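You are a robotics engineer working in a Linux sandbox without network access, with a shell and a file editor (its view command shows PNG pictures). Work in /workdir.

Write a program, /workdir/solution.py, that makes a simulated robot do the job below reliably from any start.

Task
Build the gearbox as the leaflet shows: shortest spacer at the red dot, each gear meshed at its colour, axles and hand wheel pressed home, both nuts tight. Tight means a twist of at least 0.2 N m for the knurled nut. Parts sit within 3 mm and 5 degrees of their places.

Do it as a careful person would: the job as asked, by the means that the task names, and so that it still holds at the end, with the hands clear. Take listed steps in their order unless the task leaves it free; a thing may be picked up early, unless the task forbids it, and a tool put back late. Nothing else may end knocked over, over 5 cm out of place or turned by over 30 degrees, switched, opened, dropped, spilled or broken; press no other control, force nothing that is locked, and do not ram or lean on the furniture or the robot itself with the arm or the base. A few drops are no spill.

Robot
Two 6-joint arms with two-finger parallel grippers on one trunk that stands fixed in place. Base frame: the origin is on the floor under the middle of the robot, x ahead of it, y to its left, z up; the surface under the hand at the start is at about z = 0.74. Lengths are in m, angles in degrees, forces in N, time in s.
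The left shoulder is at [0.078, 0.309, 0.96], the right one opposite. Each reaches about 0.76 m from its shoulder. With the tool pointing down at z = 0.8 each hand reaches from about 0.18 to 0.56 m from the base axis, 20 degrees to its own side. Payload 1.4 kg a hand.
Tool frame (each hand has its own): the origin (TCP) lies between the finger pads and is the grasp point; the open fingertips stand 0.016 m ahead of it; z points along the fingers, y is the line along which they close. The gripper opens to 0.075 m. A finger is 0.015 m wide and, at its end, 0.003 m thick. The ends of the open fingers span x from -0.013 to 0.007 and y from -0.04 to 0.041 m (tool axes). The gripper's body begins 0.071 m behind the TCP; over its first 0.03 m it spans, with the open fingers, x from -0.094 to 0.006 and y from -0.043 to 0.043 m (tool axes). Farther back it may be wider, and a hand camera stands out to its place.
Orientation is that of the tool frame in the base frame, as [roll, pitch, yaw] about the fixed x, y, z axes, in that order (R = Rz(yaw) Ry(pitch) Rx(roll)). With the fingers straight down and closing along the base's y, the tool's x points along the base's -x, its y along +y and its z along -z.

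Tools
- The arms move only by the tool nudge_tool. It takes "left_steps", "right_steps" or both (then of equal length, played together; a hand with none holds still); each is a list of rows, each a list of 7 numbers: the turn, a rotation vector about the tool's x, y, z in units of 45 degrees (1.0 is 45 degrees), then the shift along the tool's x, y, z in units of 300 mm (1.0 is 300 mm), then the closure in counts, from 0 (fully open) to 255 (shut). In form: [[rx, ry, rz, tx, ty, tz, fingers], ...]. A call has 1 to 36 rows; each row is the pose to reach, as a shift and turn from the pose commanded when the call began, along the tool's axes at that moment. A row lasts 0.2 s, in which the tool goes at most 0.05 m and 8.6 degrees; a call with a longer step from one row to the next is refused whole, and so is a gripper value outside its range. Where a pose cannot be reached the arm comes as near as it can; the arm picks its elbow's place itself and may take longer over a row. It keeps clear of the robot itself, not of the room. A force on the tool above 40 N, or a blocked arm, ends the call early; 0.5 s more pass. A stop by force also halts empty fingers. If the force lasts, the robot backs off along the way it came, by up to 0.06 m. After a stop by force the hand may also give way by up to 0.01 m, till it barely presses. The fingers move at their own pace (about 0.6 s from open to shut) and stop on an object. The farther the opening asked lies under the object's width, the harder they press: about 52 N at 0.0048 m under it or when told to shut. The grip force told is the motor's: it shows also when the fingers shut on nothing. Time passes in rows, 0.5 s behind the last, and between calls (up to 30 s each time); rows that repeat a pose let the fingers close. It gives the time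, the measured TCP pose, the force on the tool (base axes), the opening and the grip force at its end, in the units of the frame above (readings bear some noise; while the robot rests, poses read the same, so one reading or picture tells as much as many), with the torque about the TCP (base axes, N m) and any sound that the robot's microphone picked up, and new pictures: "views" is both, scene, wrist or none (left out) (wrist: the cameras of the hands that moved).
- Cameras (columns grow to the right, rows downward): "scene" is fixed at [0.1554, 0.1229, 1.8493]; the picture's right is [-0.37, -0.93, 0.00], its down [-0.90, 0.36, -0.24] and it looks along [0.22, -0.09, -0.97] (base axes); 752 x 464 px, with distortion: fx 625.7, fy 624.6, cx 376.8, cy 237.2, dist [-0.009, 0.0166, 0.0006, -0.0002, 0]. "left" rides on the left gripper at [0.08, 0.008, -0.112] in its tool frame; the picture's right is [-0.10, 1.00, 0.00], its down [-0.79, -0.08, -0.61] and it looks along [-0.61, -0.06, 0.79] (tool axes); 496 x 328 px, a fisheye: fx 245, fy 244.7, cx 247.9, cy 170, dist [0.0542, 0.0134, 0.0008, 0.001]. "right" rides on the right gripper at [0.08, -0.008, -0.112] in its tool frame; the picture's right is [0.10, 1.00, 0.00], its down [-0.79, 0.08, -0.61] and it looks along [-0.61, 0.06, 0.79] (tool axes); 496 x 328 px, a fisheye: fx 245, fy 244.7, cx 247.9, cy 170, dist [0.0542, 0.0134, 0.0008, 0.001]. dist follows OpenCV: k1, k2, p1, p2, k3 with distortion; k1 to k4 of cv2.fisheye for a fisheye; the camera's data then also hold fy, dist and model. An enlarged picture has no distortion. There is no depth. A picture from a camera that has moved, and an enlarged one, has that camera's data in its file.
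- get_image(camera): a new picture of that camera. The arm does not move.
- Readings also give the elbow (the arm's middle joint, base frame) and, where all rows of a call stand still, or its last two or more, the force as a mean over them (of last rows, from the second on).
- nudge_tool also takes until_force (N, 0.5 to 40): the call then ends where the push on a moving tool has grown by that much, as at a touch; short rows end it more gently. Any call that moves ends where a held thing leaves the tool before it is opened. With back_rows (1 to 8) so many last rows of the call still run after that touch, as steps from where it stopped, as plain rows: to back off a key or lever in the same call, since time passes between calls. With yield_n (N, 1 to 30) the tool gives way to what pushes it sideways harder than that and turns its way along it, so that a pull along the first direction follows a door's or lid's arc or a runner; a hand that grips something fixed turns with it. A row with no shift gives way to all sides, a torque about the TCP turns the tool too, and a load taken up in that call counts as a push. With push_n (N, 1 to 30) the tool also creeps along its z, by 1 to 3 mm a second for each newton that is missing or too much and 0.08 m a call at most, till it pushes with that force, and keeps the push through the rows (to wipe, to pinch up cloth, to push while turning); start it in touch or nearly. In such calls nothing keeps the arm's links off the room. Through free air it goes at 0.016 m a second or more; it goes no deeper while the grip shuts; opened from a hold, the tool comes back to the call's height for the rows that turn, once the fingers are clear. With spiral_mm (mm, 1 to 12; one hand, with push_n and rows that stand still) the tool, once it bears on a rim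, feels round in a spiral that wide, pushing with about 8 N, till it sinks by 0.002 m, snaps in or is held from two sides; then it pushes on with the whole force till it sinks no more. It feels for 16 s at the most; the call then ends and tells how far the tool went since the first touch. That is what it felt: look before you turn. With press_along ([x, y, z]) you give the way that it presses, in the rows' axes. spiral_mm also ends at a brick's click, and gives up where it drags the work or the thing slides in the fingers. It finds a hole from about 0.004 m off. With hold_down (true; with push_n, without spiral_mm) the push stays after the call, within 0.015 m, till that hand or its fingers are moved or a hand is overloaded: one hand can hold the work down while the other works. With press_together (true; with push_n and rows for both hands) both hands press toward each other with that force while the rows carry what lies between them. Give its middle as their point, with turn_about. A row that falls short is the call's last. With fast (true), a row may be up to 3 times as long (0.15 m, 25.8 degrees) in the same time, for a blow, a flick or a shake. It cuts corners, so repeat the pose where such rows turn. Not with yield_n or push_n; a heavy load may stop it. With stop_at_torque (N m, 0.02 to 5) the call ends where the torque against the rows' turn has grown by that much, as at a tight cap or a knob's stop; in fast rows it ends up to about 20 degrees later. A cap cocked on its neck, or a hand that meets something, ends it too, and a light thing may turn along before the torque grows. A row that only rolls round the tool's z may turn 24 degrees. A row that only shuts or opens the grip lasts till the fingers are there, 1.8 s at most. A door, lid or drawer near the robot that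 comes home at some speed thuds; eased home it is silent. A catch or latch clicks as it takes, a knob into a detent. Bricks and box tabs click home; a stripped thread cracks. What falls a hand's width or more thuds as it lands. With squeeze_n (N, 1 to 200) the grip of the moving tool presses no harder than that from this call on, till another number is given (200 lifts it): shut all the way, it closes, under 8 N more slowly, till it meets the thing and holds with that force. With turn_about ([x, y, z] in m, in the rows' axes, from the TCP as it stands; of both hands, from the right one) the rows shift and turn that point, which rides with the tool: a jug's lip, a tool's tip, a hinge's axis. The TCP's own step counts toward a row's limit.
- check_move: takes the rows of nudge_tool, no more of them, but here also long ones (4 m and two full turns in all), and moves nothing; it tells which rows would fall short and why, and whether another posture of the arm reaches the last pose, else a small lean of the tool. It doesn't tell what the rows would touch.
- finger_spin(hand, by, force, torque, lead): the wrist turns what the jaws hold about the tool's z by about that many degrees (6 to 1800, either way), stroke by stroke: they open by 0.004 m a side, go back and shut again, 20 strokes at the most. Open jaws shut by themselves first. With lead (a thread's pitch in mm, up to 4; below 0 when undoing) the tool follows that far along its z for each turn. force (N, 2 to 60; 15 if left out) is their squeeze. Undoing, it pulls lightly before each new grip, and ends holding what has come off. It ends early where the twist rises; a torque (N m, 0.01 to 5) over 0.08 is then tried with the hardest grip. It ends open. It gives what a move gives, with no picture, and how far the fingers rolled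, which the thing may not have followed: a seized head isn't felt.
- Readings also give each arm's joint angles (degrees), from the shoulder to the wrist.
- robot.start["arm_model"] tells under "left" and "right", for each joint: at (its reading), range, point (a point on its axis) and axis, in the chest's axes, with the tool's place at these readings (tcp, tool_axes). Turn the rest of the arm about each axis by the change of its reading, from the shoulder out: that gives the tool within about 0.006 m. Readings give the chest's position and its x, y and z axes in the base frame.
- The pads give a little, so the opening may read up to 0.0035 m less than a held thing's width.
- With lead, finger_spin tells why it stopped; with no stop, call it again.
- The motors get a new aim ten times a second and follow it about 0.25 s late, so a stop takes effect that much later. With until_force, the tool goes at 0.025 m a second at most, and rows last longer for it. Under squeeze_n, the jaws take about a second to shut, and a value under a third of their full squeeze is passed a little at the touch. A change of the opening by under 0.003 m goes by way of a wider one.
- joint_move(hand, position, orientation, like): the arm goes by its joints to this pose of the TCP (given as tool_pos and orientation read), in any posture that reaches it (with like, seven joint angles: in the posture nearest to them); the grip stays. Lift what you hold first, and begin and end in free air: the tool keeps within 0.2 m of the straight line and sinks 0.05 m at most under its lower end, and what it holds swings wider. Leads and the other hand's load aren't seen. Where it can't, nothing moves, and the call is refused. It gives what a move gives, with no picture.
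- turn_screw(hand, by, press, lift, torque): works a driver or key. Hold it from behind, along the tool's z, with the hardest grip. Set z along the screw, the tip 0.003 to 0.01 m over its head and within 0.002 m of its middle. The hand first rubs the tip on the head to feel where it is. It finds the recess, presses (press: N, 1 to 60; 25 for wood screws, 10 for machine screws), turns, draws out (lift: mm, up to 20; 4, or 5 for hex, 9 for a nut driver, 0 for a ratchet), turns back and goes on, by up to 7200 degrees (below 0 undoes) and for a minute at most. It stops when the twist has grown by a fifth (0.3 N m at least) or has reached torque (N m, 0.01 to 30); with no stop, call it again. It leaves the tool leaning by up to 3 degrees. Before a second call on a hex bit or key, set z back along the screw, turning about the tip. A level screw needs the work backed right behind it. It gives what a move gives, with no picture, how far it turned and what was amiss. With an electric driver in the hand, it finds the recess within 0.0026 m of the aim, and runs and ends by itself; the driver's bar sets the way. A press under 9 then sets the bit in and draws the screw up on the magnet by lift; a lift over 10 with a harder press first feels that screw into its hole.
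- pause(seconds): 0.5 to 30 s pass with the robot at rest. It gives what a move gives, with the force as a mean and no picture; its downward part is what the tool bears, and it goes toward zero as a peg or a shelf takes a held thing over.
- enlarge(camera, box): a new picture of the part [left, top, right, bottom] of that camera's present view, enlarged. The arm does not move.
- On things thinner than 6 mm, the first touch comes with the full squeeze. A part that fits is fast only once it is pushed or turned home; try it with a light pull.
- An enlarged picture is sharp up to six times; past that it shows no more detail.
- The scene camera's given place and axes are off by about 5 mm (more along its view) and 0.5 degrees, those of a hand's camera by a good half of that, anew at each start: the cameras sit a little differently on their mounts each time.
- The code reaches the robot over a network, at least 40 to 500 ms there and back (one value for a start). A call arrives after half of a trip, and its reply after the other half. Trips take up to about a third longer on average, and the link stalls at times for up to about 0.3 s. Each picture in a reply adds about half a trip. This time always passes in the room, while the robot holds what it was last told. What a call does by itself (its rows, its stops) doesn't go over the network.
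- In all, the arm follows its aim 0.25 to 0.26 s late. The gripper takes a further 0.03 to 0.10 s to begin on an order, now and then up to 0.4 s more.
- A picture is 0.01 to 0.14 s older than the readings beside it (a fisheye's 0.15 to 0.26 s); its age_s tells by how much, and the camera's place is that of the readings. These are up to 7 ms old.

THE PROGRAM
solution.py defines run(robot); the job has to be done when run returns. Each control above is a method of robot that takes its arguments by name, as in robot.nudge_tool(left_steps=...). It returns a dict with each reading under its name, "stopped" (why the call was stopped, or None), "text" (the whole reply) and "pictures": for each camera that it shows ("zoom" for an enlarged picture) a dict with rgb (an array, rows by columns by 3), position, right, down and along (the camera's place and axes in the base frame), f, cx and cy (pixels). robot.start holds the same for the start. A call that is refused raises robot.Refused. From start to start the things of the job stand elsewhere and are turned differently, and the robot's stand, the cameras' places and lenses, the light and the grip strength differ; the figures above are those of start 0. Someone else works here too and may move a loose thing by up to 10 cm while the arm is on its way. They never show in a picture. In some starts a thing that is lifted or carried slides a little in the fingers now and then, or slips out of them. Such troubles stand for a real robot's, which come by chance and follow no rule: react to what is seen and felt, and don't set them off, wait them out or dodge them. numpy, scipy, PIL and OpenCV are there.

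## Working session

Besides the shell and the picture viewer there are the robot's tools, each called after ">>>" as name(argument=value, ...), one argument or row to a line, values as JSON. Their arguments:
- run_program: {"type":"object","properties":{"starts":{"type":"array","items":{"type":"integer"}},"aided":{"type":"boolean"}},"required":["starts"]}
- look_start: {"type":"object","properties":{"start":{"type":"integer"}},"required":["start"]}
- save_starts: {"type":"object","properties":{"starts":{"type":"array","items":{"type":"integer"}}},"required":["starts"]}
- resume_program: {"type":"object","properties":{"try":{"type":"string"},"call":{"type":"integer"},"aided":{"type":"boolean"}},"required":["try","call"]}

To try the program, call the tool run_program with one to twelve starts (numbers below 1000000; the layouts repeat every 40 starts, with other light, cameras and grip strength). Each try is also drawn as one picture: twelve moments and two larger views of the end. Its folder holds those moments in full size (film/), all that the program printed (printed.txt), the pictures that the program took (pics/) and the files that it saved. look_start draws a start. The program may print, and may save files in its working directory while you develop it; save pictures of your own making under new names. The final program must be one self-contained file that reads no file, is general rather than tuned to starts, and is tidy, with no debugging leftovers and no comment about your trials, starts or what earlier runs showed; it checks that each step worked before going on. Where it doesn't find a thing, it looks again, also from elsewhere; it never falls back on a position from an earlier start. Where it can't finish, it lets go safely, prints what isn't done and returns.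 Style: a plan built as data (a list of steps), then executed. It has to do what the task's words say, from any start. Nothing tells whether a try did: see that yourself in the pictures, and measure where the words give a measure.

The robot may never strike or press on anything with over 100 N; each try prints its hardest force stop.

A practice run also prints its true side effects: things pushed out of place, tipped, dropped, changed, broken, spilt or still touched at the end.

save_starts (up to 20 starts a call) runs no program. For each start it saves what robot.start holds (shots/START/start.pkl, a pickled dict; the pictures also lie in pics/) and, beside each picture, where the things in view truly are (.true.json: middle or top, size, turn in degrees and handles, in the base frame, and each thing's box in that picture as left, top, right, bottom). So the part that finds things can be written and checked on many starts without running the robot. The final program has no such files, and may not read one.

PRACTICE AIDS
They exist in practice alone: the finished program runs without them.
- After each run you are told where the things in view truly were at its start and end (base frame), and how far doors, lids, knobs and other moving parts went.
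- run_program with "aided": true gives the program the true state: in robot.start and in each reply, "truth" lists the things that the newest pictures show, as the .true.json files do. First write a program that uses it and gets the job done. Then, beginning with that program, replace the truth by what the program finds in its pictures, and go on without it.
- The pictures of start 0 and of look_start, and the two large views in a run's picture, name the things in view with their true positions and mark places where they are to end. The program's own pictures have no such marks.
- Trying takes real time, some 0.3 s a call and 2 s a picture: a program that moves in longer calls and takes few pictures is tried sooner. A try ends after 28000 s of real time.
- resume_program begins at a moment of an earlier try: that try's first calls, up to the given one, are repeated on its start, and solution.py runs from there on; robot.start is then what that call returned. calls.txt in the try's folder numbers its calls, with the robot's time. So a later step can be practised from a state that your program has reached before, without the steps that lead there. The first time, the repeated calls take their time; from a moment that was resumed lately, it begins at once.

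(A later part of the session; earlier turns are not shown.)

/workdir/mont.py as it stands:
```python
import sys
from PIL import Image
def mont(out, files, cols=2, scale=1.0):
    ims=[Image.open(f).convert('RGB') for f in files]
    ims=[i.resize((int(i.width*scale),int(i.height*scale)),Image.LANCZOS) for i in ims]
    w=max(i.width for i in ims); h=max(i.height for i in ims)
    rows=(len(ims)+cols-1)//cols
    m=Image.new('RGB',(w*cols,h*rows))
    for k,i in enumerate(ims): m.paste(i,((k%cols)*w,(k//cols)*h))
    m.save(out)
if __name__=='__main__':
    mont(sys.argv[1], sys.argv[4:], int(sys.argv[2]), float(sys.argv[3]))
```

View /tmp/a.png

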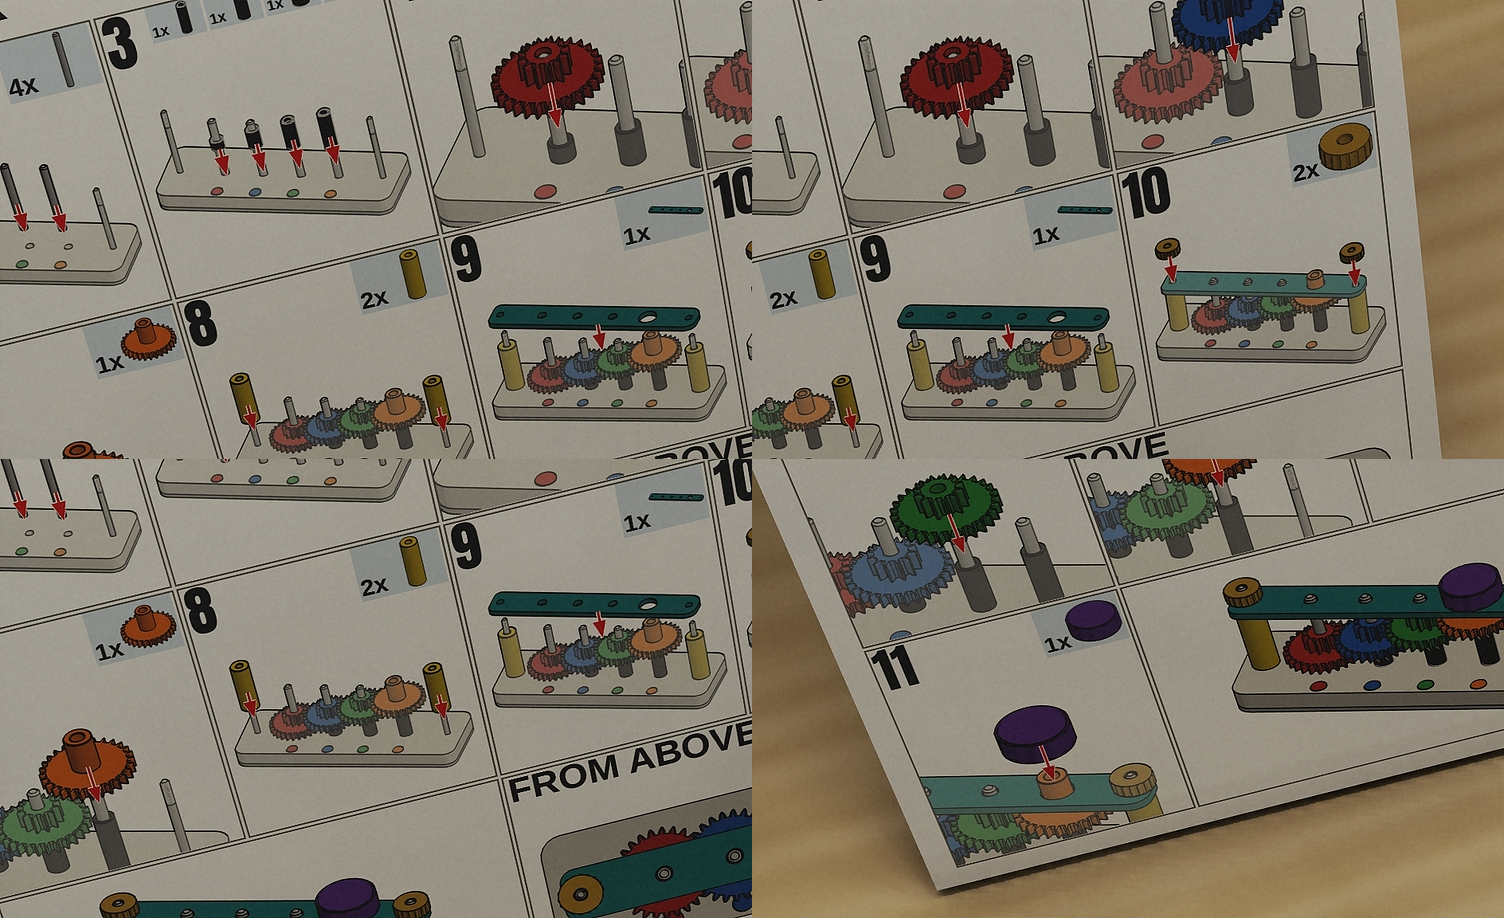

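View /tmp/b.png

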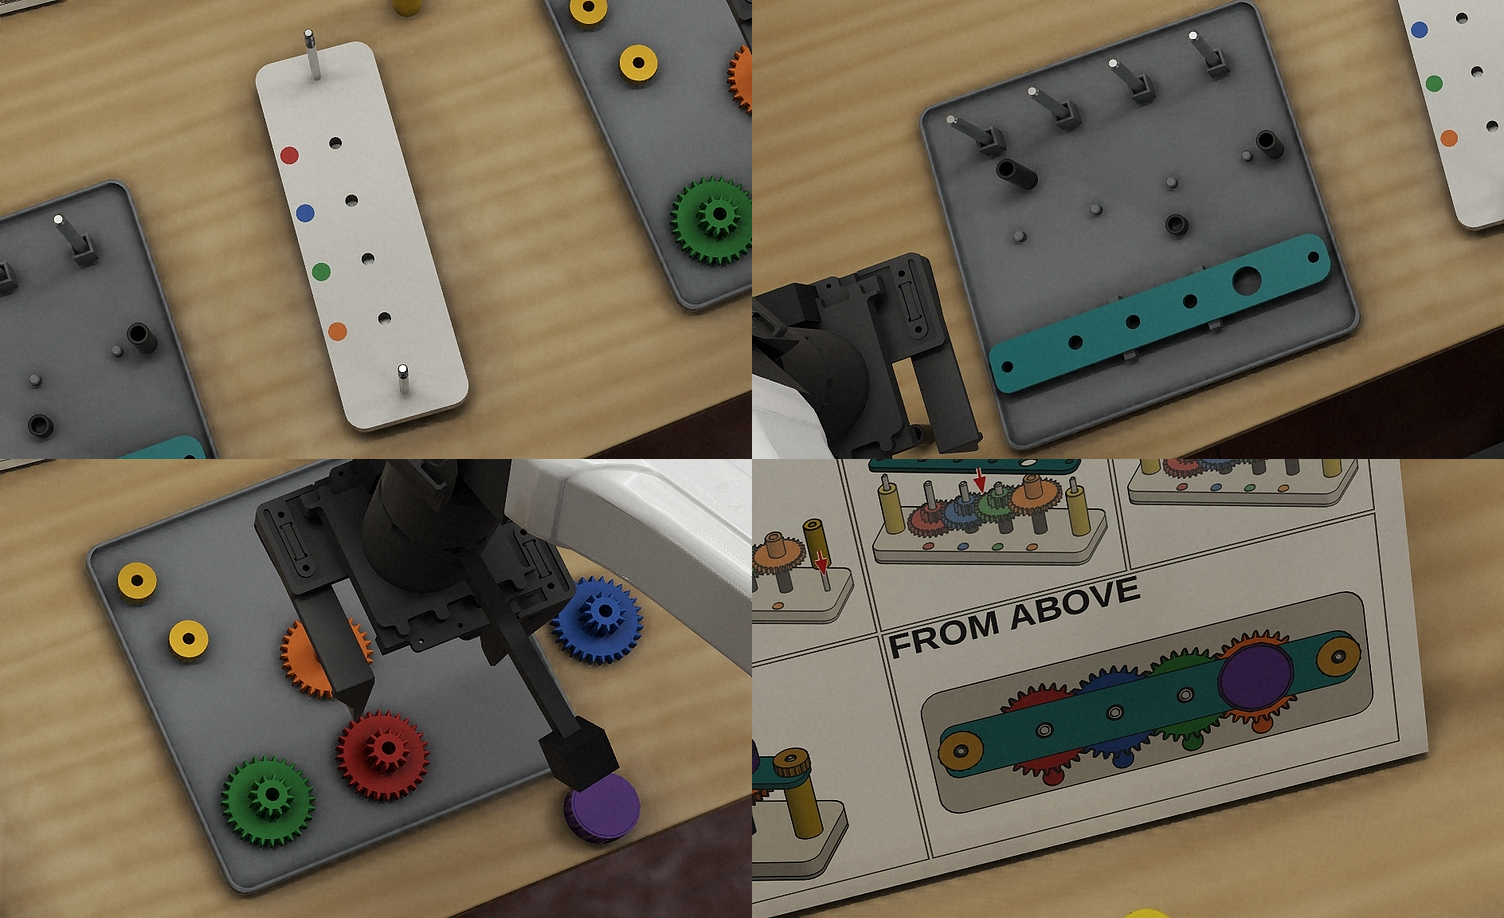

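```bash
cd /workdir; python3 - <<'E'
import pickle, json
from PIL import Image
for s in range(20):
    d=pickle.load(open(f'shots/{s}/start.pkl','rb'))
    for c in ('scene','left','right'):
        Image.fromarray(d['pictures'][c]['rgb']).save(f'/tmp/s{s}_{c}.png')
    T={}
    for c in ('scene','left','right'):
        for t in json.load(open(f'shots/{s}/pics/000_{c}.true.json'))['things']:
            T[(t['name'],tuple(t['centre']))]=t
    p=d['pictures']['scene']
    print(s, 'cam',p['position'],p['along'],p['f'], 'L',d['left_tool_pos'],'R',d['right_tool_pos'], d['chest position'])
    print('   ', '; '.join(f"{t['name'].replace('gearbox ','').replace(' spacer','').replace(' gear','').replace('steel ','')} {t['centre'][0]:.2f},{t['centre'][1]:.2f},{t['foot_top_z'][0]:.3f}"+(f" y{t['yaw']:.0f}" if 'base' in t['name'] or 'bridge' in t['name'] else '')+(f" TILT{t['tilt']}" if t['tilt'] else '') for t in T.values()))
E
python3 mont.py /tmp/a.png 3 0.85 /tmp/s{1,2,3,4,5,6,7,8,9}_scene.png
```

```text
0 cam [0.1554 0.1229 1.8493] [ 0.2213 -0.0884 -0.9712] 625.7 L [0.2755, 0.4392, 0.9628] R [0.3395, -0.202, 0.965] [0.0, 0.0002, 0.96]
    base 0.42,0.06,0.740 y174; shortest 0.38,0.29,0.744; red 0.35,-0.24,0.744; short 0.31,0.50,0.740; blue 0.38,-0.41,0.740; long 0.41,0.21,0.744; green 0.35,-0.16,0.744; longest 0.45,0.38,0.744; orange 0.42,-0.23,0.744; pillar 0.62,-0.20,0.740; pillar 0.56,-0.03,0.740; bridge 0.33,0.32,0.756 y-92; axle 0.49,0.40,0.744; axle 0.48,0.34,0.744; axle 0.48,0.29,0.744; axle 0.48,0.23,0.744
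1 cam [-0.0103 -1.1974  1.2648] [ 0.3327  0.8808 -0.3369] 625.7 L [0.2725, 0.4409, 0.961] R [0.3029, -0.1403, 0.9648] [-0.0, 0.0001, 0.9599]
    base 0.43,0.04,0.740 y117; shortest 0.39,0.28,0.744; red 0.30,-0.29,0.744; short 0.46,0.49,0.740; blue 0.37,-0.32,0.744; long 0.34,0.24,0.744; green 0.30,-0.16,0.744; longest 0.34,0.36,0.744; orange 0.37,-0.23,0.744; pillar 0.46,-0.45,0.740; pillar 0.38,-0.41,0.740; bridge 0.29,0.32,0.756 y-89; axle 0.45,0.41,0.744; axle 0.45,0.35,0.744; axle 0.45,0.29,0.744; axle 0.45,0.24,0.744
2 cam [-1.2069 -2.169   1.5935] [ 0.5683  0.7811 -0.2586] 625.7 L [0.315, 0.1078, 0.99] R [0.3001, -0.1466, 0.9649] [-0.0001, 0.0, 0.9601]
    base 0.40,0.04,0.740 y117; shortest 0.43,0.30,0.744; red 0.35,-0.24,0.744; short 0.41,0.45,0.744; blue 0.38,-0.40,0.740; long 0.39,0.28,0.744; green 0.35,-0.16,0.744; longest 0.47,0.36,0.744; orange 0.45,-0.30,0.744; pillar 0.29,-0.43,0.740; pillar 0.55,0.02,0.740; bridge 0.35,0.34,0.756 y-95; axle 0.51,0.41,0.744; axle 0.50,0.35,0.744; axle 0.50,0.30,0.744; axle 0.49,0.24,0.744
3 cam [-0.1787 -0.9612  1.2592] [ 0.524   0.7865 -0.3268] 625.7 L [0.2718, 0.4427, 0.9611] R [0.3028, -0.1399, 0.9639] [0.0, -0.0, 0.96]
    base 0.54,0.04,0.740 y-91; shortest 0.49,0.30,0.744; red 0.41,-0.26,0.744; short 0.53,0.41,0.744; blue 0.52,-0.34,0.744; long 0.57,0.20,0.740; green 0.43,-0.05,0.740; longest 0.51,0.37,0.744; orange 0.52,-0.26,0.744; pillar 0.37,0.05,0.740; pillar 0.56,-0.19,0.744; bridge 0.43,0.36,0.756 y-87; axle 0.58,0.45,0.744; axle 0.59,0.39,0.744; axle 0.59,0.34,0.744; axle 0.59,0.28,0.744
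4 cam [-0.3594 -0.8094  1.2312] [ 0.6418  0.7042 -0.3034] 625.7 L [0.2532, 0.4713, 0.9623] R [0.3196, -0.0997, 0.964] [0.0002, -0.0002, 0.96]
    base 0.49,0.11,0.740 y-87; shortest 0.49,0.37,0.744; red 0.40,-0.21,0.744; short 0.49,0.51,0.744; blue 0.49,-0.28,0.744; long 0.43,0.34,0.744; green 0.41,-0.13,0.744; longest 0.43,0.42,0.744; orange 0.51,-0.18,0.744; pillar 0.37,0.01,0.740; pillar 0.40,-0.31,0.744; bridge 0.38,0.40,0.756 y-87; axle 0.53,0.49,0.744; axle 0.53,0.44,0.744; axle 0.53,0.38,0.744; axle 0.54,0.33,0.744
5 cam [-0.3613 -0.8615  1.4246] [ 0.6138  0.6772 -0.4058] 625.7 L [0.251, 0.476, 1.008] R [0.2707, -0.4488, 0.9638] [-0.0, -0.0002, 0.96]
    base 0.52,0.15,0.740 y-2; shortest 0.52,0.35,0.744; red 0.45,-0.19,0.744; short 0.55,0.43,0.744; blue 0.47,-0.28,0.744; long 0.50,0.29,0.744; green 0.45,-0.11,0.744; longest 0.55,0.36,0.744; orange 0.52,-0.18,0.744; pillar 0.59,-0.14,0.744; pillar 0.71,-0.27,0.740; bridge 0.43,0.38,0.756 y-91; axle 0.59,0.46,0.744; axle 0.59,0.40,0.744; axle 0.59,0.34,0.744; axle 0.59,0.29,0.744
6 cam [ 0.1246 -0.0065  1.8502] [ 0.3643  0.0506 -0.9299] 569.4 L [0.2359, 0.4865, 0.9644] R [0.283, -0.4351, 0.9641] [-0.0, -0.0, 0.9601]
    base 0.47,0.17,0.740 y89; shortest 0.48,0.40,0.744; red 0.45,-0.15,0.744; short 0.57,0.55,0.744; blue 0.53,-0.23,0.744; long 0.48,0.35,0.744; green 0.44,-0.07,0.744; longest 0.52,0.47,0.744; orange 0.52,-0.14,0.744; pillar 0.60,-0.10,0.744; pillar 0.52,-0.35,0.740; bridge 0.44,0.44,0.756 y-93; axle 0.59,0.52,0.744; axle 0.59,0.46,0.744; axle 0.59,0.41,0.744; axle 0.59,0.35,0.744
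7 cam [ 0.0918 -0.7777  1.1352] [ 0.3818  0.8562 -0.348 ] 625.7 L [0.2493, 0.4778, 0.9646] R [0.3064, -0.1337, 1.0177] [-0.0002, -0.0, 0.9599]
    base 0.42,0.11,0.740 y21; shortest 0.48,0.36,0.744; red 0.40,-0.14,0.744; short 0.44,0.47,0.744; blue 0.45,-0.31,0.740; long 0.53,0.33,0.744; green 0.40,-0.06,0.744; longest 0.45,0.40,0.744; orange 0.47,-0.13,0.744; pillar 0.59,0.04,0.740; pillar 0.31,-0.09,0.740; bridge 0.40,0.39,0.756 y-88; axle 0.55,0.47,0.744; axle 0.55,0.42,0.744; axle 0.56,0.36,0.744; axle 0.56,0.31,0.744
8 cam [-0.0673  0.3007  2.1215] [ 0.3138 -0.1769 -0.9329] 625.7 L [0.2672, 0.4514, 0.9956] R [0.301, -0.1452, 0.9651] [0.0001, -0.0001, 0.9601]
    base 0.39,0.09,0.740 y157; shortest 0.41,0.29,0.744; red 0.35,-0.24,0.744; short 0.34,0.52,0.740; blue 0.42,-0.32,0.744; long 0.38,0.23,0.744; green 0.33,-0.05,0.740; longest 0.37,0.38,0.744; orange 0.42,-0.23,0.744; pillar 0.40,-0.42,0.740; pillar 0.60,-0.34,0.740; bridge 0.32,0.33,0.756 y-89; axle 0.47,0.41,0.744; axle 0.47,0.36,0.744; axle 0.47,0.30,0.744; axle 0.48,0.25,0.744
9 cam [ 0.3518 -0.7808  1.1991] [ 0.0985  0.9101 -0.4024] 568.4 L [0.2563, 0.4718, 0.963] R [0.303, -0.1401, 0.985] [-0.0001, -0.0001, 0.96]
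    base 0.50,0.11,0.740 y-87; shortest 0.50,0.36,0.744; red 0.41,-0.19,0.744; short 0.54,0.55,0.740; blue 0.47,-0.28,0.744; long 0.44,0.31,0.744; green 0.37,0.04,0.740; longest 0.49,0.41,0.744; orange 0.51,-0.19,0.744; pillar 0.58,0.15,0.740; pillar 0.58,-0.17,0.744; bridge 0.40,0.38,0.756 y-90; axle 0.56,0.46,0.744; axle 0.56,0.41,0.744; axle 0.56,0.35,0.744; axle 0.56,0.30,0.744
10 cam [-0.3699 -0.6494  2.3182] [ 0.4612  0.3445 -0.8177] 625.7 L [0.2742, 0.44, 1.0011] R [0.2882, -0.1677, 1.0201] [-0.0002, -0.0002, 0.9598]
    base 0.37,0.06,0.740 y-55; shortest 0.37,0.29,0.744; red 0.32,-0.29,0.744; short 0.37,0.53,0.740; blue 0.45,-0.43,0.740; long 0.41,0.26,0.744; green 0.34,-0.14,0.744; longest 0.42,0.36,0.744; orange 0.41,-0.22,0.744; pillar 0.40,-0.28,0.744; pillar 0.66,-0.26,0.740; bridge 0.32,0.34,0.756 y-90; axle 0.48,0.42,0.744; axle 0.48,0.37,0.744; axle 0.48,0.31,0.744; axle 0.48,0.26,0.744
11 cam [0.0258 0.0082 1.4905] [ 0.5452  0.0627 -0.836 ] 328.2 L [0.2733, 0.4466, 0.9636] R [0.3502, -0.1832, 0.9648] [-0.0002, -0.0, 0.9599]
    base 0.48,0.08,0.740 y12; shortest 0.43,0.30,0.744; red 0.40,-0.28,0.744; short 0.45,0.45,0.744; blue 0.47,-0.36,0.744; long 0.47,0.27,0.744; green 0.40,-0.06,0.740; longest 0.43,0.36,0.744; orange 0.47,-0.27,0.744; pillar 0.60,-0.06,0.740; pillar 0.37,-0.20,0.744; bridge 0.38,0.37,0.756 y-98; axle 0.54,0.43,0.744; axle 0.54,0.37,0.744; axle 0.53,0.32,0.744; axle 0.52,0.26,0.744
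12 cam [-0.0187 -0.9241  1.16  ] [ 0.5232  0.781  -0.341 ] 611.9 L [0.2968, 0.4032, 0.963] R [0.2882, -0.2683, 1.0305] [0.0, -0.0, 0.96]
    base 0.38,-0.03,0.740 y40; shortest 0.41,0.25,0.744; red 0.35,-0.29,0.744; short 0.44,0.38,0.744; blue 0.53,-0.49,0.740; long 0.40,0.20,0.744; green 0.27,-0.22,0.740; longest 0.42,0.31,0.744; orange 0.45,-0.34,0.744; pillar 0.36,-0.37,0.744; pillar 0.49,-0.27,0.744; bridge 0.32,0.29,0.756 y-93; axle 0.48,0.36,0.744; axle 0.48,0.30,0.744; axle 0.48,0.25,0.744; axle 0.47,0.19,0.744
13 cam [-0.0365 -0.7596  1.1329] [ 0.598   0.7556 -0.2675] 625.7 L [0.2367, 0.4936, 0.9649] R [0.2801, -0.4309, 0.9848] [-0.0, -0.0, 0.9601]
    base 0.42,0.13,0.740 y167; shortest 0.48,0.39,0.744; red 0.37,-0.14,0.744; short 0.44,0.60,0.740; blue 0.46,-0.21,0.744; long 0.50,0.32,0.744; green 0.39,-0.05,0.744; longest 0.51,0.45,0.744; orange 0.46,-0.12,0.744; pillar 0.51,0.26,0.740; pillar 0.66,-0.29,0.740; bridge 0.39,0.44,0.756 y-92; axle 0.55,0.51,0.744; axle 0.55,0.46,0.744; axle 0.55,0.40,0.744; axle 0.54,0.35,0.744
14 cam [-0.0882 -0.6964  1.2965] [ 0.5309  0.7101 -0.4625] 620.3 L [0.2665, 0.4526, 1.0091] R [0.255, -0.4713, 0.994] [-0.0001, 0.0001, 0.9601]
    base 0.54,0.06,0.740 y-15; shortest 0.49,0.34,0.744; red 0.46,-0.26,0.744; short 0.51,0.44,0.744; blue 0.54,-0.34,0.744; long 0.57,0.29,0.744; green 0.39,-0.08,0.740; longest 0.57,0.41,0.744; orange 0.54,-0.26,0.744; pillar 0.38,-0.35,0.740; pillar 0.45,-0.17,0.744; bridge 0.45,0.35,0.756 y-88; axle 0.60,0.43,0.744; axle 0.60,0.38,0.744; axle 0.60,0.32,0.744; axle 0.61,0.27,0.744
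15 cam [-0.0121 -0.7092  1.2185] [ 0.5832  0.6703 -0.4588] 625.7 L [0.279, 0.4337, 0.9947] R [0.3013, -0.1453, 1.0175] [0.0, 0.0001, 0.9601]
    base 0.49,0.08,0.740 y-5; shortest 0.48,0.23,0.744; red 0.45,-0.28,0.744; short 0.58,0.46,0.740; blue 0.53,-0.39,0.744; long 0.55,0.19,0.744; green 0.47,-0.05,0.740; longest 0.55,0.34,0.744; orange 0.54,-0.31,0.744; pillar 0.52,-0.17,0.740; pillar 0.38,-0.35,0.740; bridge 0.44,0.28,0.756 y-88; axle 0.59,0.37,0.744; axle 0.59,0.31,0.744; axle 0.59,0.26,0.744; axle 0.59,0.20,0.744
16 cam [ 0.1781 -0.9163  1.0684] [ 0.2907  0.9246 -0.2464] 620.0 L [0.2869, 0.4205, 0.9635] R [0.3644, -0.261, 0.9646] [0.0003, -0.0, 0.9599]
    base 0.45,-0.01,0.740 y-18; shortest 0.44,0.23,0.744; red 0.40,-0.29,0.744; short 0.40,0.46,0.740; blue 0.43,-0.37,0.744; long 0.46,0.18,0.744; green 0.40,-0.21,0.744; longest 0.47,0.27,0.744; orange 0.47,-0.28,0.744; pillar 0.47,-0.47,0.740; pillar 0.53,-0.35,0.744; bridge 0.39,0.25,0.756 y-91; axle 0.54,0.32,0.744; axle 0.54,0.27,0.744; axle 0.54,0.21,0.744; axle 0.54,0.16,0.744
17 cam [-0.0447 -1.082   1.2029] [ 0.4375  0.8536 -0.2828] 625.7 L [0.2793, 0.4291, 0.9629] R [0.3473, -0.1884, 0.9648] [-0.0, -0.0002, 0.96]
    base 0.48,0.01,0.740 y-98; shortest 0.54,0.25,0.744; red 0.45,-0.29,0.744; short 0.44,0.46,0.740; blue 0.52,-0.37,0.744; long 0.50,0.18,0.744; green 0.45,-0.21,0.744; longest 0.51,0.34,0.744; orange 0.54,-0.29,0.744; pillar 0.38,-0.29,0.740; pillar 0.36,-0.25,0.740; bridge 0.45,0.28,0.756 y-90; axle 0.61,0.36,0.744; axle 0.61,0.31,0.744; axle 0.61,0.25,0.744; axle 0.61,0.20,0.744
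18 cam [ 0.0255 -1.1326  1.241 ] [ 0.3158  0.884  -0.3447] 625.7 L [0.3032, 0.1366, 1.0067] R [0.2928, -0.1601, 0.9932] [0.0002, 0.0001, 0.9599]
    base 0.41,0.05,0.740 y-81; shortest 0.41,0.30,0.744; red 0.34,-0.23,0.744; short 0.50,0.51,0.740; blue 0.42,-0.32,0.744; long 0.41,0.24,0.744; green 0.35,-0.16,0.744; longest 0.42,0.35,0.744; orange 0.42,-0.23,0.744; pillar 0.50,-0.30,0.744; pillar 0.50,0.07,0.740; bridge 0.35,0.32,0.756 y-88; axle 0.50,0.41,0.744; axle 0.50,0.35,0.744; axle 0.50,0.30,0.744; axle 0.51,0.24,0.744
19 cam [-0.478  -0.8844  1.2133] [ 0.6883  0.6715 -0.2745] 625.7 L [0.2702, 0.4466, 1.0104] R [0.255, -0.0996, 1.0233] [0.0001, -0.0002, 0.96]
    base 0.40,0.04,0.740 y-170; shortest 0.42,0.34,0.744; red 0.34,-0.26,0.744; short 0.41,0.42,0.744; blue 0.42,-0.32,0.744; long 0.45,0.25,0.744; green 0.35,-0.16,0.744; longest 0.42,0.38,0.744; orange 0.42,-0.23,0.744; pillar 0.28,-0.07,0.740; pillar 0.68,-0.23,0.740; bridge 0.32,0.37,0.756 y-94; axle 0.48,0.44,0.744; axle 0.47,0.39,0.744; axle 0.47,0.33,0.744; axle 0.47,0.28,0.744
```

View /tmp/a.png

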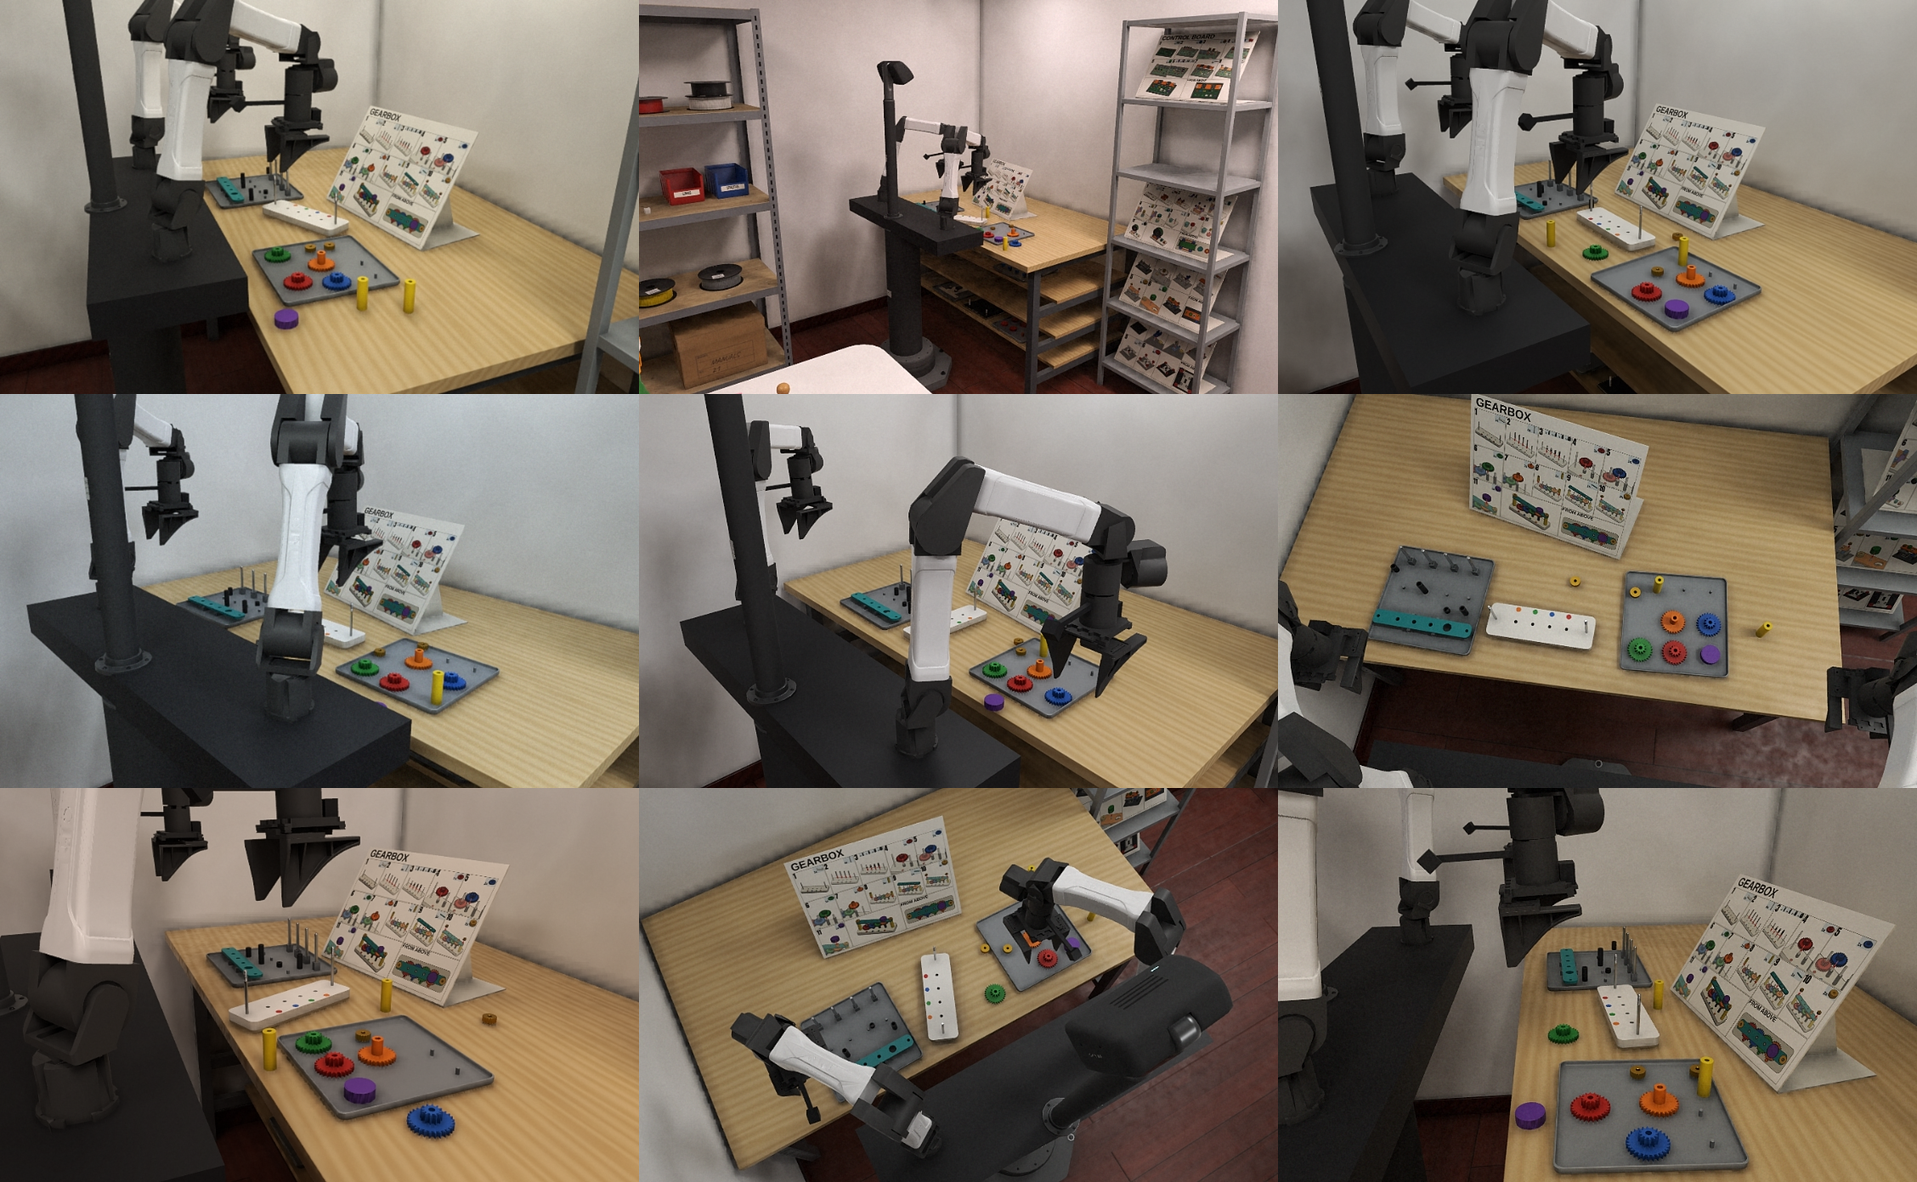

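```bash
cd /workdir; cat > solution.py <<'E'
import numpy as np, pickle, time, os
from PIL import Image
from scipy.spatial.transform import Rotation as Rot
def Rt(yaw,lean=0):
    return Rot.from_euler('z',yaw,degrees=True).as_matrix()@np.diag([-1.,1,-1])@Rot.from_euler('y',-lean,degrees=True).as_matrix()
def eul(R): return Rot.from_matrix(R).as_euler('xyz',degrees=True).tolist()
def run(robot):
    print(os.getcwd(), os.cpu_count())
    log=[]
    def snap(h,r,tag):
        t=time.time()
        g=robot.get_image(camera=h)
        log.append(dict(h=h,tag=tag,r={k:v for k,v in r.items() if k!='pictures'},p=g['pictures'][h],g={k:v for k,v in g.items() if k!='pictures'}))
        print('pic',time.time()-t)
        return g
    t=time.time()
    r=robot.joint_move(hand='left',position=[0.42,0.10,0.90],orientation=eul(Rt(-30)))
    print(time.time()-t); print(r['text'])
    g=snap('left',r,'a'); print(g['text'])
    z=robot.enlarge(camera='left',box=[186,130,310,210]); Image.fromarray(z['pictures']['zoom']['rgb']).save('z1.png'); print(z['text'],{k:v for k,v in z['pictures']['zoom'].items() if k!='rgb'})
    z=robot.enlarge(camera='left',box=[0,0,496,328]); Image.fromarray(z['pictures']['zoom']['rgb']).save('z2.png'); print(z['text'],{k:v for k,v in z['pictures']['zoom'].items() if k!='rgb'})
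    z=robot.enlarge(camera='left',box=[20,20,144,102]); Image.fromarray(z['pictures']['zoom']['rgb']).save('z3.png'); print(z['text'],{k:v for k,v in z['pictures']['zoom'].items() if k!='rgb'})
    for d in [(1,0,0)]*5+[(-1,0,0)]*6+[(0,1,0)]*5+[(0,-1,0)]*6+[(0,0,1)]*5+[(0,0,-1)]*6:
        t=time.time()
        r=robot.nudge_tool(left_steps=[[0,0,0,d[0]*2/300,d[1]*2/300,d[2]*2/300,0]])
        print(d,round(time.time()-t,2),r['time'],r['left_tool_pos'],r['left_orientation'],r['left_ft_force'],r['left_joint angles'])
    t=time.time()
    r=robot.nudge_tool(left_steps=[[0,0,0,0,0,0,255]],views='wrist')
    print(time.time()-t,r['text'])
    z=robot.enlarge(camera='left',box=[186,130,310,210]); Image.fromarray(z['pictures']['zoom']['rgb']).save('z4.png')
    Image.fromarray(r['pictures']['left']['rgb']).save('z5.png')
    Image.fromarray(g['pictures']['left']['rgb']).save('z0.png')
    print(robot.check_move(left_steps=[[0,0,0,-1,0,0,255]])['text'])
    print(robot.check_move(left_steps=[[0,0,0,0,0,0,255]]))
E
```

```text
(no output)
```

>>> run_program(
  starts=[0],
  aided=true,
)

```text
start 0: the program ran to its end; ended at 31 s after 42 calls; force stops 0; side effects: none; picture: runs/003_start0/film.png
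truly, at the start (base frame, m): gearbox base middle [0.424, 0.061, 0.792], turned 174.0 degrees; shortest spacer middle [0.383, 0.295, 0.75], turned 178.0 degrees; red gearbox gear middle [0.346, -0.237, 0.755], turned -90.0 degrees; short spacer middle [0.314, 0.5, 0.752], turned 44.0 degrees; blue gearbox gear middle [0.377, -0.406, 0.751], turned 102.0 degrees; long spacer middle [0.41, 0.215, 0.762], turned -141.0 degrees; green gearbox gear middle [0.346, -0.157, 0.755], turned -90.0 degrees; longest spacer middle [0.454, 0.383, 0.768], turned 7.0 degrees; orange gearbox gear middle [0.421, -0.232, 0.761], turned -90.0 degrees; gearbox pillar middle [0.62, -0.204, 0.771], turned 31.0 degrees; gearbox pillar middle [0.565, -0.028, 0.771], turned -160.0 degrees; gearbox bridge middle [0.329, 0.322, 0.759], turned -92.0 degrees; steel axle middle [0.487, 0.396, 0.788], turned -92.0 degrees; steel axle middle [0.485, 0.342, 0.788], turned -92.0 degrees; steel axle middle [0.483, 0.287, 0.788], turned -92.0 degrees; steel axle middle [0.481, 0.232, 0.788], turned -92.0 degrees
truly, at the end (base frame, m): gearbox base middle [0.424, 0.061, 0.792], turned 174.0 degrees; shortest spacer middle [0.383, 0.295, 0.75], turned 178.0 degrees; red gearbox gear middle [0.346, -0.237, 0.755], turned -90.0 degrees; short spacer middle [0.314, 0.5, 0.752], turned 44.0 degrees; blue gearbox gear middle [0.377, -0.406, 0.751], turned 102.0 degrees; long spacer middle [0.41, 0.215, 0.762], turned -141.0 degrees; green gearbox gear middle [0.346, -0.157, 0.755], turned -90.0 degrees; longest spacer middle [0.454, 0.383, 0.768], turned 7.0 degrees; orange gearbox gear middle [0.421, -0.232, 0.761], turned -90.0 degrees; gearbox pillar middle [0.62, -0.204, 0.771], turned 31.0 degrees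; gearbox pillar middle [0.565, -0.028, 0.771], turned -160.0 degrees; gearbox bridge middle [0.329, 0.322, 0.759], turned -92.0 degrees; steel axle middle [0.487, 0.396, 0.788], turned -92.0 degrees; steel axle middle [0.485, 0.342, 0.788], turned -92.0 degrees; steel axle middle [0.483, 0.287, 0.788], turned -92.0 degrees; steel axle middle [0.481, 0.232, 0.788], turned -92.0 degrees
.0 degrees; no clear posture reaches the last pose from here)
{'stopped': None, 'text': 'every row is in reach', 'every row is in reach': '', 'truth': [{'name': 'gearbox base', 'centre': [0.424, 0.061, 0.792], 'size': [0.25, 0.08, 0.104], 'yaw': 174.0, 'tilt': 0, 'foot_top_z': [0.74, 0.844]}, {'name': 'shortest spacer', 'centre': [0.383, 0.295, 0.75], 'size': [0.014, 0.014, 0.012], 'yaw': 178.0, 'tilt': 0, 'foot_top_z': [0.744, 0.756]}, {'name': 'red gearbox gear', 'centre': [0.346, -0.237, 0.755], 'size': [0.059, 0.059, 0.022], 'yaw': -90.0, 'tilt': 0, 'foot_top_z': [0.744, 0.766]}, {'name': 'short spacer', 'centre': [0.314, 0.5, 0.752], 'size': [0.014, 0.014, 0.024], 'yaw': 44.0, 'tilt': 0, 'foot_top_z': [0.74, 0.764]}, {'name': 'blue gearbox gear', 'centre': [0.377, -0.406, 0.751], 'size': [0.059, 0.059, 0.022], 'yaw': 102.0, 'tilt': 0, 'foot_top_z': [0.74, 0.762]}, {'name': 'long spacer', 'centre': [0.41, 0.215, 0.762], 'size': [0.014, 0.014, 0.036], 'yaw': -141.0, 'tilt': 0, 'foot_top_z': [0.744, 0.78]}, {'name': 'green gearbox gear', 'centre': [0.346, -0.157, 0.755], 'size': [0.059, 0.059, 0.022], 'yaw': -90.0, 'tilt': 0, 'foot_top_z': [0.744, 0.766]}, {'name': 'longest spacer', 'centre': [0.454, 0.383, 0.768], 'size': [0.014, 0.014, 0.048], 'yaw': 7.0, 'tilt': 0, 'foot_top_z': [0.744, 0.792]}, {'name': 'orange gearbox gear', 'centre': [0.421, -0.232, 0.761], 'size': [0.059, 0.059, 0.034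], 'yaw': -90.0, 'tilt': 0, 'foot_top_z': [0.744, 0.778]}, {'name': 'gearbox pillar', 'centre': [0.62, -0.204, 0.771], 'size': [0.02, 0.02, 0.062], 'yaw': 31.0, 'tilt': 0, 'foot_top_z': [0.74, 0.802]}, {'name': 'gearbox pillar', 'centre': [0.565, -0.028, 0.771], 'size': [0.02, 0.02, 0.062], 'yaw': -160.0, 'tilt': 0, 'foot_top_z': [0.74, 0.802]}, {'name': 'gearbox bridge', 'centre': [0.329, 0.322, 0.759], 'size': [0.236, 0.034, 0.006], 'yaw': -92.0, 'tilt': 0, 'foot_top_z': [0.756, 0.762]}, {'name': 'steel axle', 'centre': [0.487, 0.396, 0.788], 'size': [0.008, 0.008, 0.088], 'yaw': -92.0, 'tilt': 0, 'foot_top_z': [0.744, 0.832]}, {'name': 'steel axle', 'centre': [0.485, 0.342, 0.788], 'size': [0.008, 0.008, 0.088], 'yaw': -92.0, 'tilt': 0, 'foot_top_z': [0.744, 0.832]}, {'name': 'steel axle', 'centre': [0.483, 0.287, 0.788], 'size': [0.008, 0.008, 0.088], 'yaw': -92.0, 'tilt': 0, 'foot_top_z': [0.744, 0.832]}, {'name': 'steel axle', 'centre': [0.481, 0.232, 0.788], 'size': [0.008, 0.008, 0.088], 'yaw': -92.0, 'tilt': 0, 'foot_top_z': [0.744, 0.832]}], 'pictures': {}}
```

```bash
cd /workdir/runs/003_start0; cut -c1-420 printed.txt | grep -v '^right_\|^chest'; python3 ../../mont.py /tmp/a.png 3 1.2 z0.png z1.png z2.png z3.png z4.png z5.png
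```

```text
/workdir/runs/003_start0 2
1.5042414665222168
time: 1.4
left_tool_pos: [0.4203, 0.1003, 0.9003]
left_orientation: [-179.9, 0.5, 149.9]
left_ft_force: [-3.7, 3.4, -0.4]
left_moment: [-0.06, -0.02, 0.0]
left_grip_width: 0.075
left_grasp_force: 0.1
left_joint angles: [29.1, 43.5, 0.0, 62.7, 73.3, 89.9, -1.1]
left_elbow: [0.236, 0.2021, 1.1519]
pic 1.86024808883667
taken
3.90 times; it has an f, cx and cy of its own {'position': array([0.3543, 0.1475, 1.0116]), 'right': array([ 0.5852,  0.8109, -0.0031]), 'down': array([ 0.639 , -0.4587,  0.6174]), 'along': array([ 0.4992, -0.3633, -0.7867]), 'f': 955.5, 'cx': 247.3, 'cy': 247.8, 'age_s': 0.235}
0.47 times; it has an f, cx and cy of its own {'position': array([0.3543, 0.1475, 1.0117]), 'right': array([ 0.5849,  0.8111, -0.0026]), 'down': array([ 0.6387, -0.4586,  0.6178]), 'along': array([ 0.4999, -0.363 , -0.7864]), 'f': 115.7, 'cx': 247.8, 'cy': 247.8, 'age_s': 0.233}
2.13 times; it has an f, cx and cy of its own {'position': array([0.3543, 0.1475, 1.0117]), 'right': array([ 0.5849,  0.8111, -0.0026]), 'down': array([ 0.6387, -0.4586,  0.6179]), 'along': array([ 0.5   , -0.363 , -0.7863]), 'f': 521.6, 'cx': 734.1, 'cy': 567.8, 'age_s': 0.232}
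(1, 0, 0) 0.78 3.5 [0.4192, 0.1017, 0.8994] [-179.8, 0.1, 149.9] [1.3, -1.9, 0.8] [29.0, 43.6, 0.0, 62.8, 73.6, 89.8, -1.1]
(1, 0, 0) 0.69 4.3 [0.4164, 0.1029, 0.8988] [-179.8, -0.2, 149.9] [5.6, -3.2, 0.9] [29.0, 43.0, 0.0, 63.9, 73.2, 89.8, -1.1]
(1, 0, 0) 0.68 5.1 [0.4142, 0.1038, 0.8986] [-179.8, -0.3, 149.9] [2.8, -2.0, -0.2] [29.0, 42.5, 0.0, 64.9, 72.9, 89.8, -1.1]
(1, 0, 0) 1.77 5.9 [0.4124, 0.1046, 0.8994] [-179.8, -0.3, 149.8] [3.7, -2.4, 0.8] [29.1, 41.9, 0.0, 65.7, 72.6, 89.8, -1.1]
(1, 0, 0) 0.94 6.7 [0.4114, 0.1056, 0.8991] [-179.8, -0.3, 149.9] [4.1, -2.5, 0.6] [29.0, 41.5, 0.0, 66.5, 72.3, 89.8, -1.1]
(-1, 0, 0) 0.75 7.5 [0.4136, 0.1047, 0.9005] [-179.8, 0.2, 149.9] [-1.8, 1.9, 0.2] [29.0, 41.7, 0.0, 65.8, 72.4, 89.8, -1.1]
(-1, 0, 0) 0.66 8.3 [0.4154, 0.1028, 0.9002] [-179.8, 0.3, 149.8] [-3.3, 1.9, -0.3] [29.1, 42.2, 0.0, 65.0, 72.5, 89.8, -1.1]
(-1, 0, 0) 0.62 9.1 [0.4174, 0.1019, 0.9007] [-179.8, 0.4, 149.9] [-4.4, 1.8, -0.4] [29.0, 42.8, 0.0, 63.9, 73.0, 89.8, -1.1]
(-1, 0, 0) 0.72 9.9 [0.4191, 0.1012, 0.9012] [-179.8, 0.4, 149.9] [-3.1, 1.9, -1.1] [29.0, 43.2, 0.0, 62.9, 73.5, 89.8, -1.1]
(-1, 0, 0) 0.71 10.7 [0.4205, 0.0995, 0.9014] [-179.8, 0.4, 149.8] [-4.1, 2.1, -1.2] [29.1, 43.7, 0.0, 62.0, 73.8, 89.8, -1.1]
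(-1, 0, 0) 1.52 11.4 [0.4223, 0.0989, 0.9013] [-179.8, 0.4, 149.8] [-4.3, 2.0, -0.3] [29.1, 44.4, 0.0, 61.0, 74.2, 89.8, -1.1]
(0, 1, 0) 0.68 12.2 [0.4227, 0.0999, 0.9008] [-179.8, 0.4, 150.0] [-1.0, -0.3, 0.3] [28.9, 44.3, 0.0, 61.1, 74.2, 89.8, -1.1]
(0, 1, 0) 0.67 13.0 [0.4229, 0.1029, 0.9001] [-179.8, 0.1, 150.2] [-2.7, 1.7, 0.1] [28.6, 44.3, 0.0, 61.3, 74.2, 89.8, -1.2]
(0, 1, 0) 0.69 13.8 [0.4255, 0.1047, 0.9005] [-179.9, 0.3, 150.3] [-2.3, 1.4, -0.4] [28.2, 44.5, 0.0, 61.0, 74.3, 89.8, -1.5]
(0, 1, 0) 0.75 14.7 [0.4257, 0.106, 0.9003] [-179.9, 0.2, 150.3] [-2.8, 1.1, -0.2] [28.1, 44.4, 0.0, 61.1, 74.3, 89.8, -1.7]
(0, 1, 0) 0.63 15.5 [0.4267, 0.107, 0.9006] [-179.9, 0.3, 150.2] [-2.8, 1.5, -0.3] [27.9, 44.5, 0.0, 60.9, 74.3, 89.9, -1.9]
(0, -1, 0) 0.62 16.3 [0.4252, 0.1052, 0.9004] [-179.9, 0.2, 150.0] [0.5, -0.3, 0.2] [28.2, 44.4, 0.0, 61.1, 74.3, 89.8, -1.8]
(0, -1, 0) 1.48 17.1 [0.4248, 0.1037, 0.9005] [-179.9, 0.3, 149.8] [-2.8, 2.1, -1.0] [28.4, 44.5, 0.0, 60.9, 74.3, 89.8, -1.8]
(0, -1, 0) 0.68 17.8 [0.4241, 0.1023, 0.9009] [-179.8, 0.3, 149.7] [-1.5, 0.8, -0.3] [28.6, 44.4, 0.0, 61.0, 74.3, 89.8, -1.7]
(0, -1, 0) 0.66 18.6 [0.4226, 0.1008, 0.9001] [-179.8, 0.2, 149.7] [0.9, -0.2, 1.0] [28.9, 44.4, 0.0, 61.1, 74.3, 89.8, -1.4]
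(0, -1, 0) 0.64 19.4 [0.4211, 0.0992, 0.9] [-179.8, 0.1, 149.7] [-1.5, 0.9, -0.2] [29.1, 44.4, 0.0, 61.2, 74.3, 89.8, -1.2]
(0, -1, 0) 0.58 20.2 [0.4205, 0.0979, 0.9002] [-179.8, 0.1, 149.7] [-2.3, 1.6, 0.1] [29.3, 44.4, 0.0, 61.2, 74.3, 89.8, -1.0]
(0, 0, 1) 0.72 21.0 [0.4198, 0.0981, 0.8986] [-179.8, 0.1, 149.7] [2.1, -1.3, 0.0] [29.3, 44.3, 0.0, 61.7, 74.0, 89.8, -0.9]
(0, 0, 1) 0.72 21.8 [0.4195, 0.0976, 0.896] [-179.8, 0.0, 149.8] [0.2, -0.2, 1.1] [29.4, 44.4, 0.0, 62.2, 73.4, 89.8, -0.8]
(0, 0, 1) 1.59 22.6 [0.4191, 0.0984, 0.8942] [-179.8, -0.1, 149.8] [1.6, -0.1, 1.0] [29.3, 44.3, 0.0, 62.7, 73.1, 89.8, -0.9]
(0, 0, 1) 0.71 23.4 [0.4195, 0.0985, 0.8927] [-179.8, 0.0, 149.9] [0.6, 0.0, 0.7] [29.3, 44.3, 0.0, 63.0, 72.6, 89.8, -0.9]
(0, 0, 1) 0.67 24.1 [0.42, 0.0982, 0.8913] [-179.8, 0.1, 149.9] [0.7, 0.0, 1.1] [29.3, 44.4, 0.0, 63.3, 72.3, 89.8, -0.8]
(0, 0, -1) 0.73 24.9 [0.4207, 0.0982, 0.8918] [-179.8, 0.2, 149.9] [-3.0, 0.9, -0.8] [29.3, 44.4, 0.0, 63.0, 72.4, 89.8, -0.8]
(0, 0, -1) 0.72 25.7 [0.4211, 0.0977, 0.8941] [-179.8, 0.3, 149.9] [-2.7, 1.4, -1.1] [29.3, 44.4, 0.0, 62.5, 72.8, 89.8, -0.8]
(0, 0, -1) 0.71 26.5 [0.4205, 0.0971, 0.8953] [-179.8, 0.2, 149.8] [-1.0, 1.4, -1.7] [29.4, 44.4, 0.0, 62.2, 73.2, 89.8, -0.8]
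(0, 0, -1) 0.72 27.3 [0.4212, 0.0967, 0.8974] [-179.8, 0.3, 149.8] [-2.6, 2.1, -0.6] [29.4, 44.5, 0.0, 61.7, 73.5, 89.8, -0.8]
(0, 0, -1) 1.42 28.1 [0.421, 0.0971, 0.8988] [-179.8, 0.2, 149.8] [-2.4, -0.1, -0.4] [29.4, 44.5, 0.0, 61.4, 73.9, 89.8, -0.8]
(0, 0, -1) 0.69 28.9 [0.4203, 0.0975, 0.8997] [-179.8, 0.1, 149.8] [-0.3, 1.1, -0.9] [29.4, 44.4, 0.0, 61.2, 74.2, 89.8, -0.8]
2.2848775386810303 time: 30.1
left_tool_pos: [0.4199, 0.0973, 0.9005]
left_orientation: [-179.8, 0.1, 150.0]
left_ft_force: [2.9, -1.8, 0.6]
left_mean force: [1.34, -0.48, -0.16]
left_moment: [0.01, 0.0, 0.01]
left_grip_width: 0.0
left_grasp_force: 39.9
left_joint angles: [29.4, 44.4, 0.0, 61.1, 74.4, 89.8, -0.7]
left_elbow: [0.2379, 0.2, 1.1491]
left joints allow a turn about the tool's z of: [120.0, -120.0]
left hand would fall short: row 1 (row 1: joint 4 at its end (1 is at the shoulder); short by 0.261 m and 0.0 degrees; no clear posture reaches the last pose from here)
{'stopped': None, 'text': 'every row is in reach', 'every row is in reach': '', 'truth': [{'name': 'gearbox base', 'centre': [0.424, 0.061, 0.792], 'size': [0.25, 0.08, 0.104], 'yaw': 174.0, 'tilt': 0, 'foot_top_z': [0.74, 0.844]}, {'name': 'shortest spacer', 'centre': [0.383, 0.295, 0.75], 'size': [0.014, 0.014, 0.012], 'yaw': 178.0, 'tilt': 0, 'foot_top_z': [0.744, 0.756]}, {'name': 'red gearbox gear', 'centre': [0
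```

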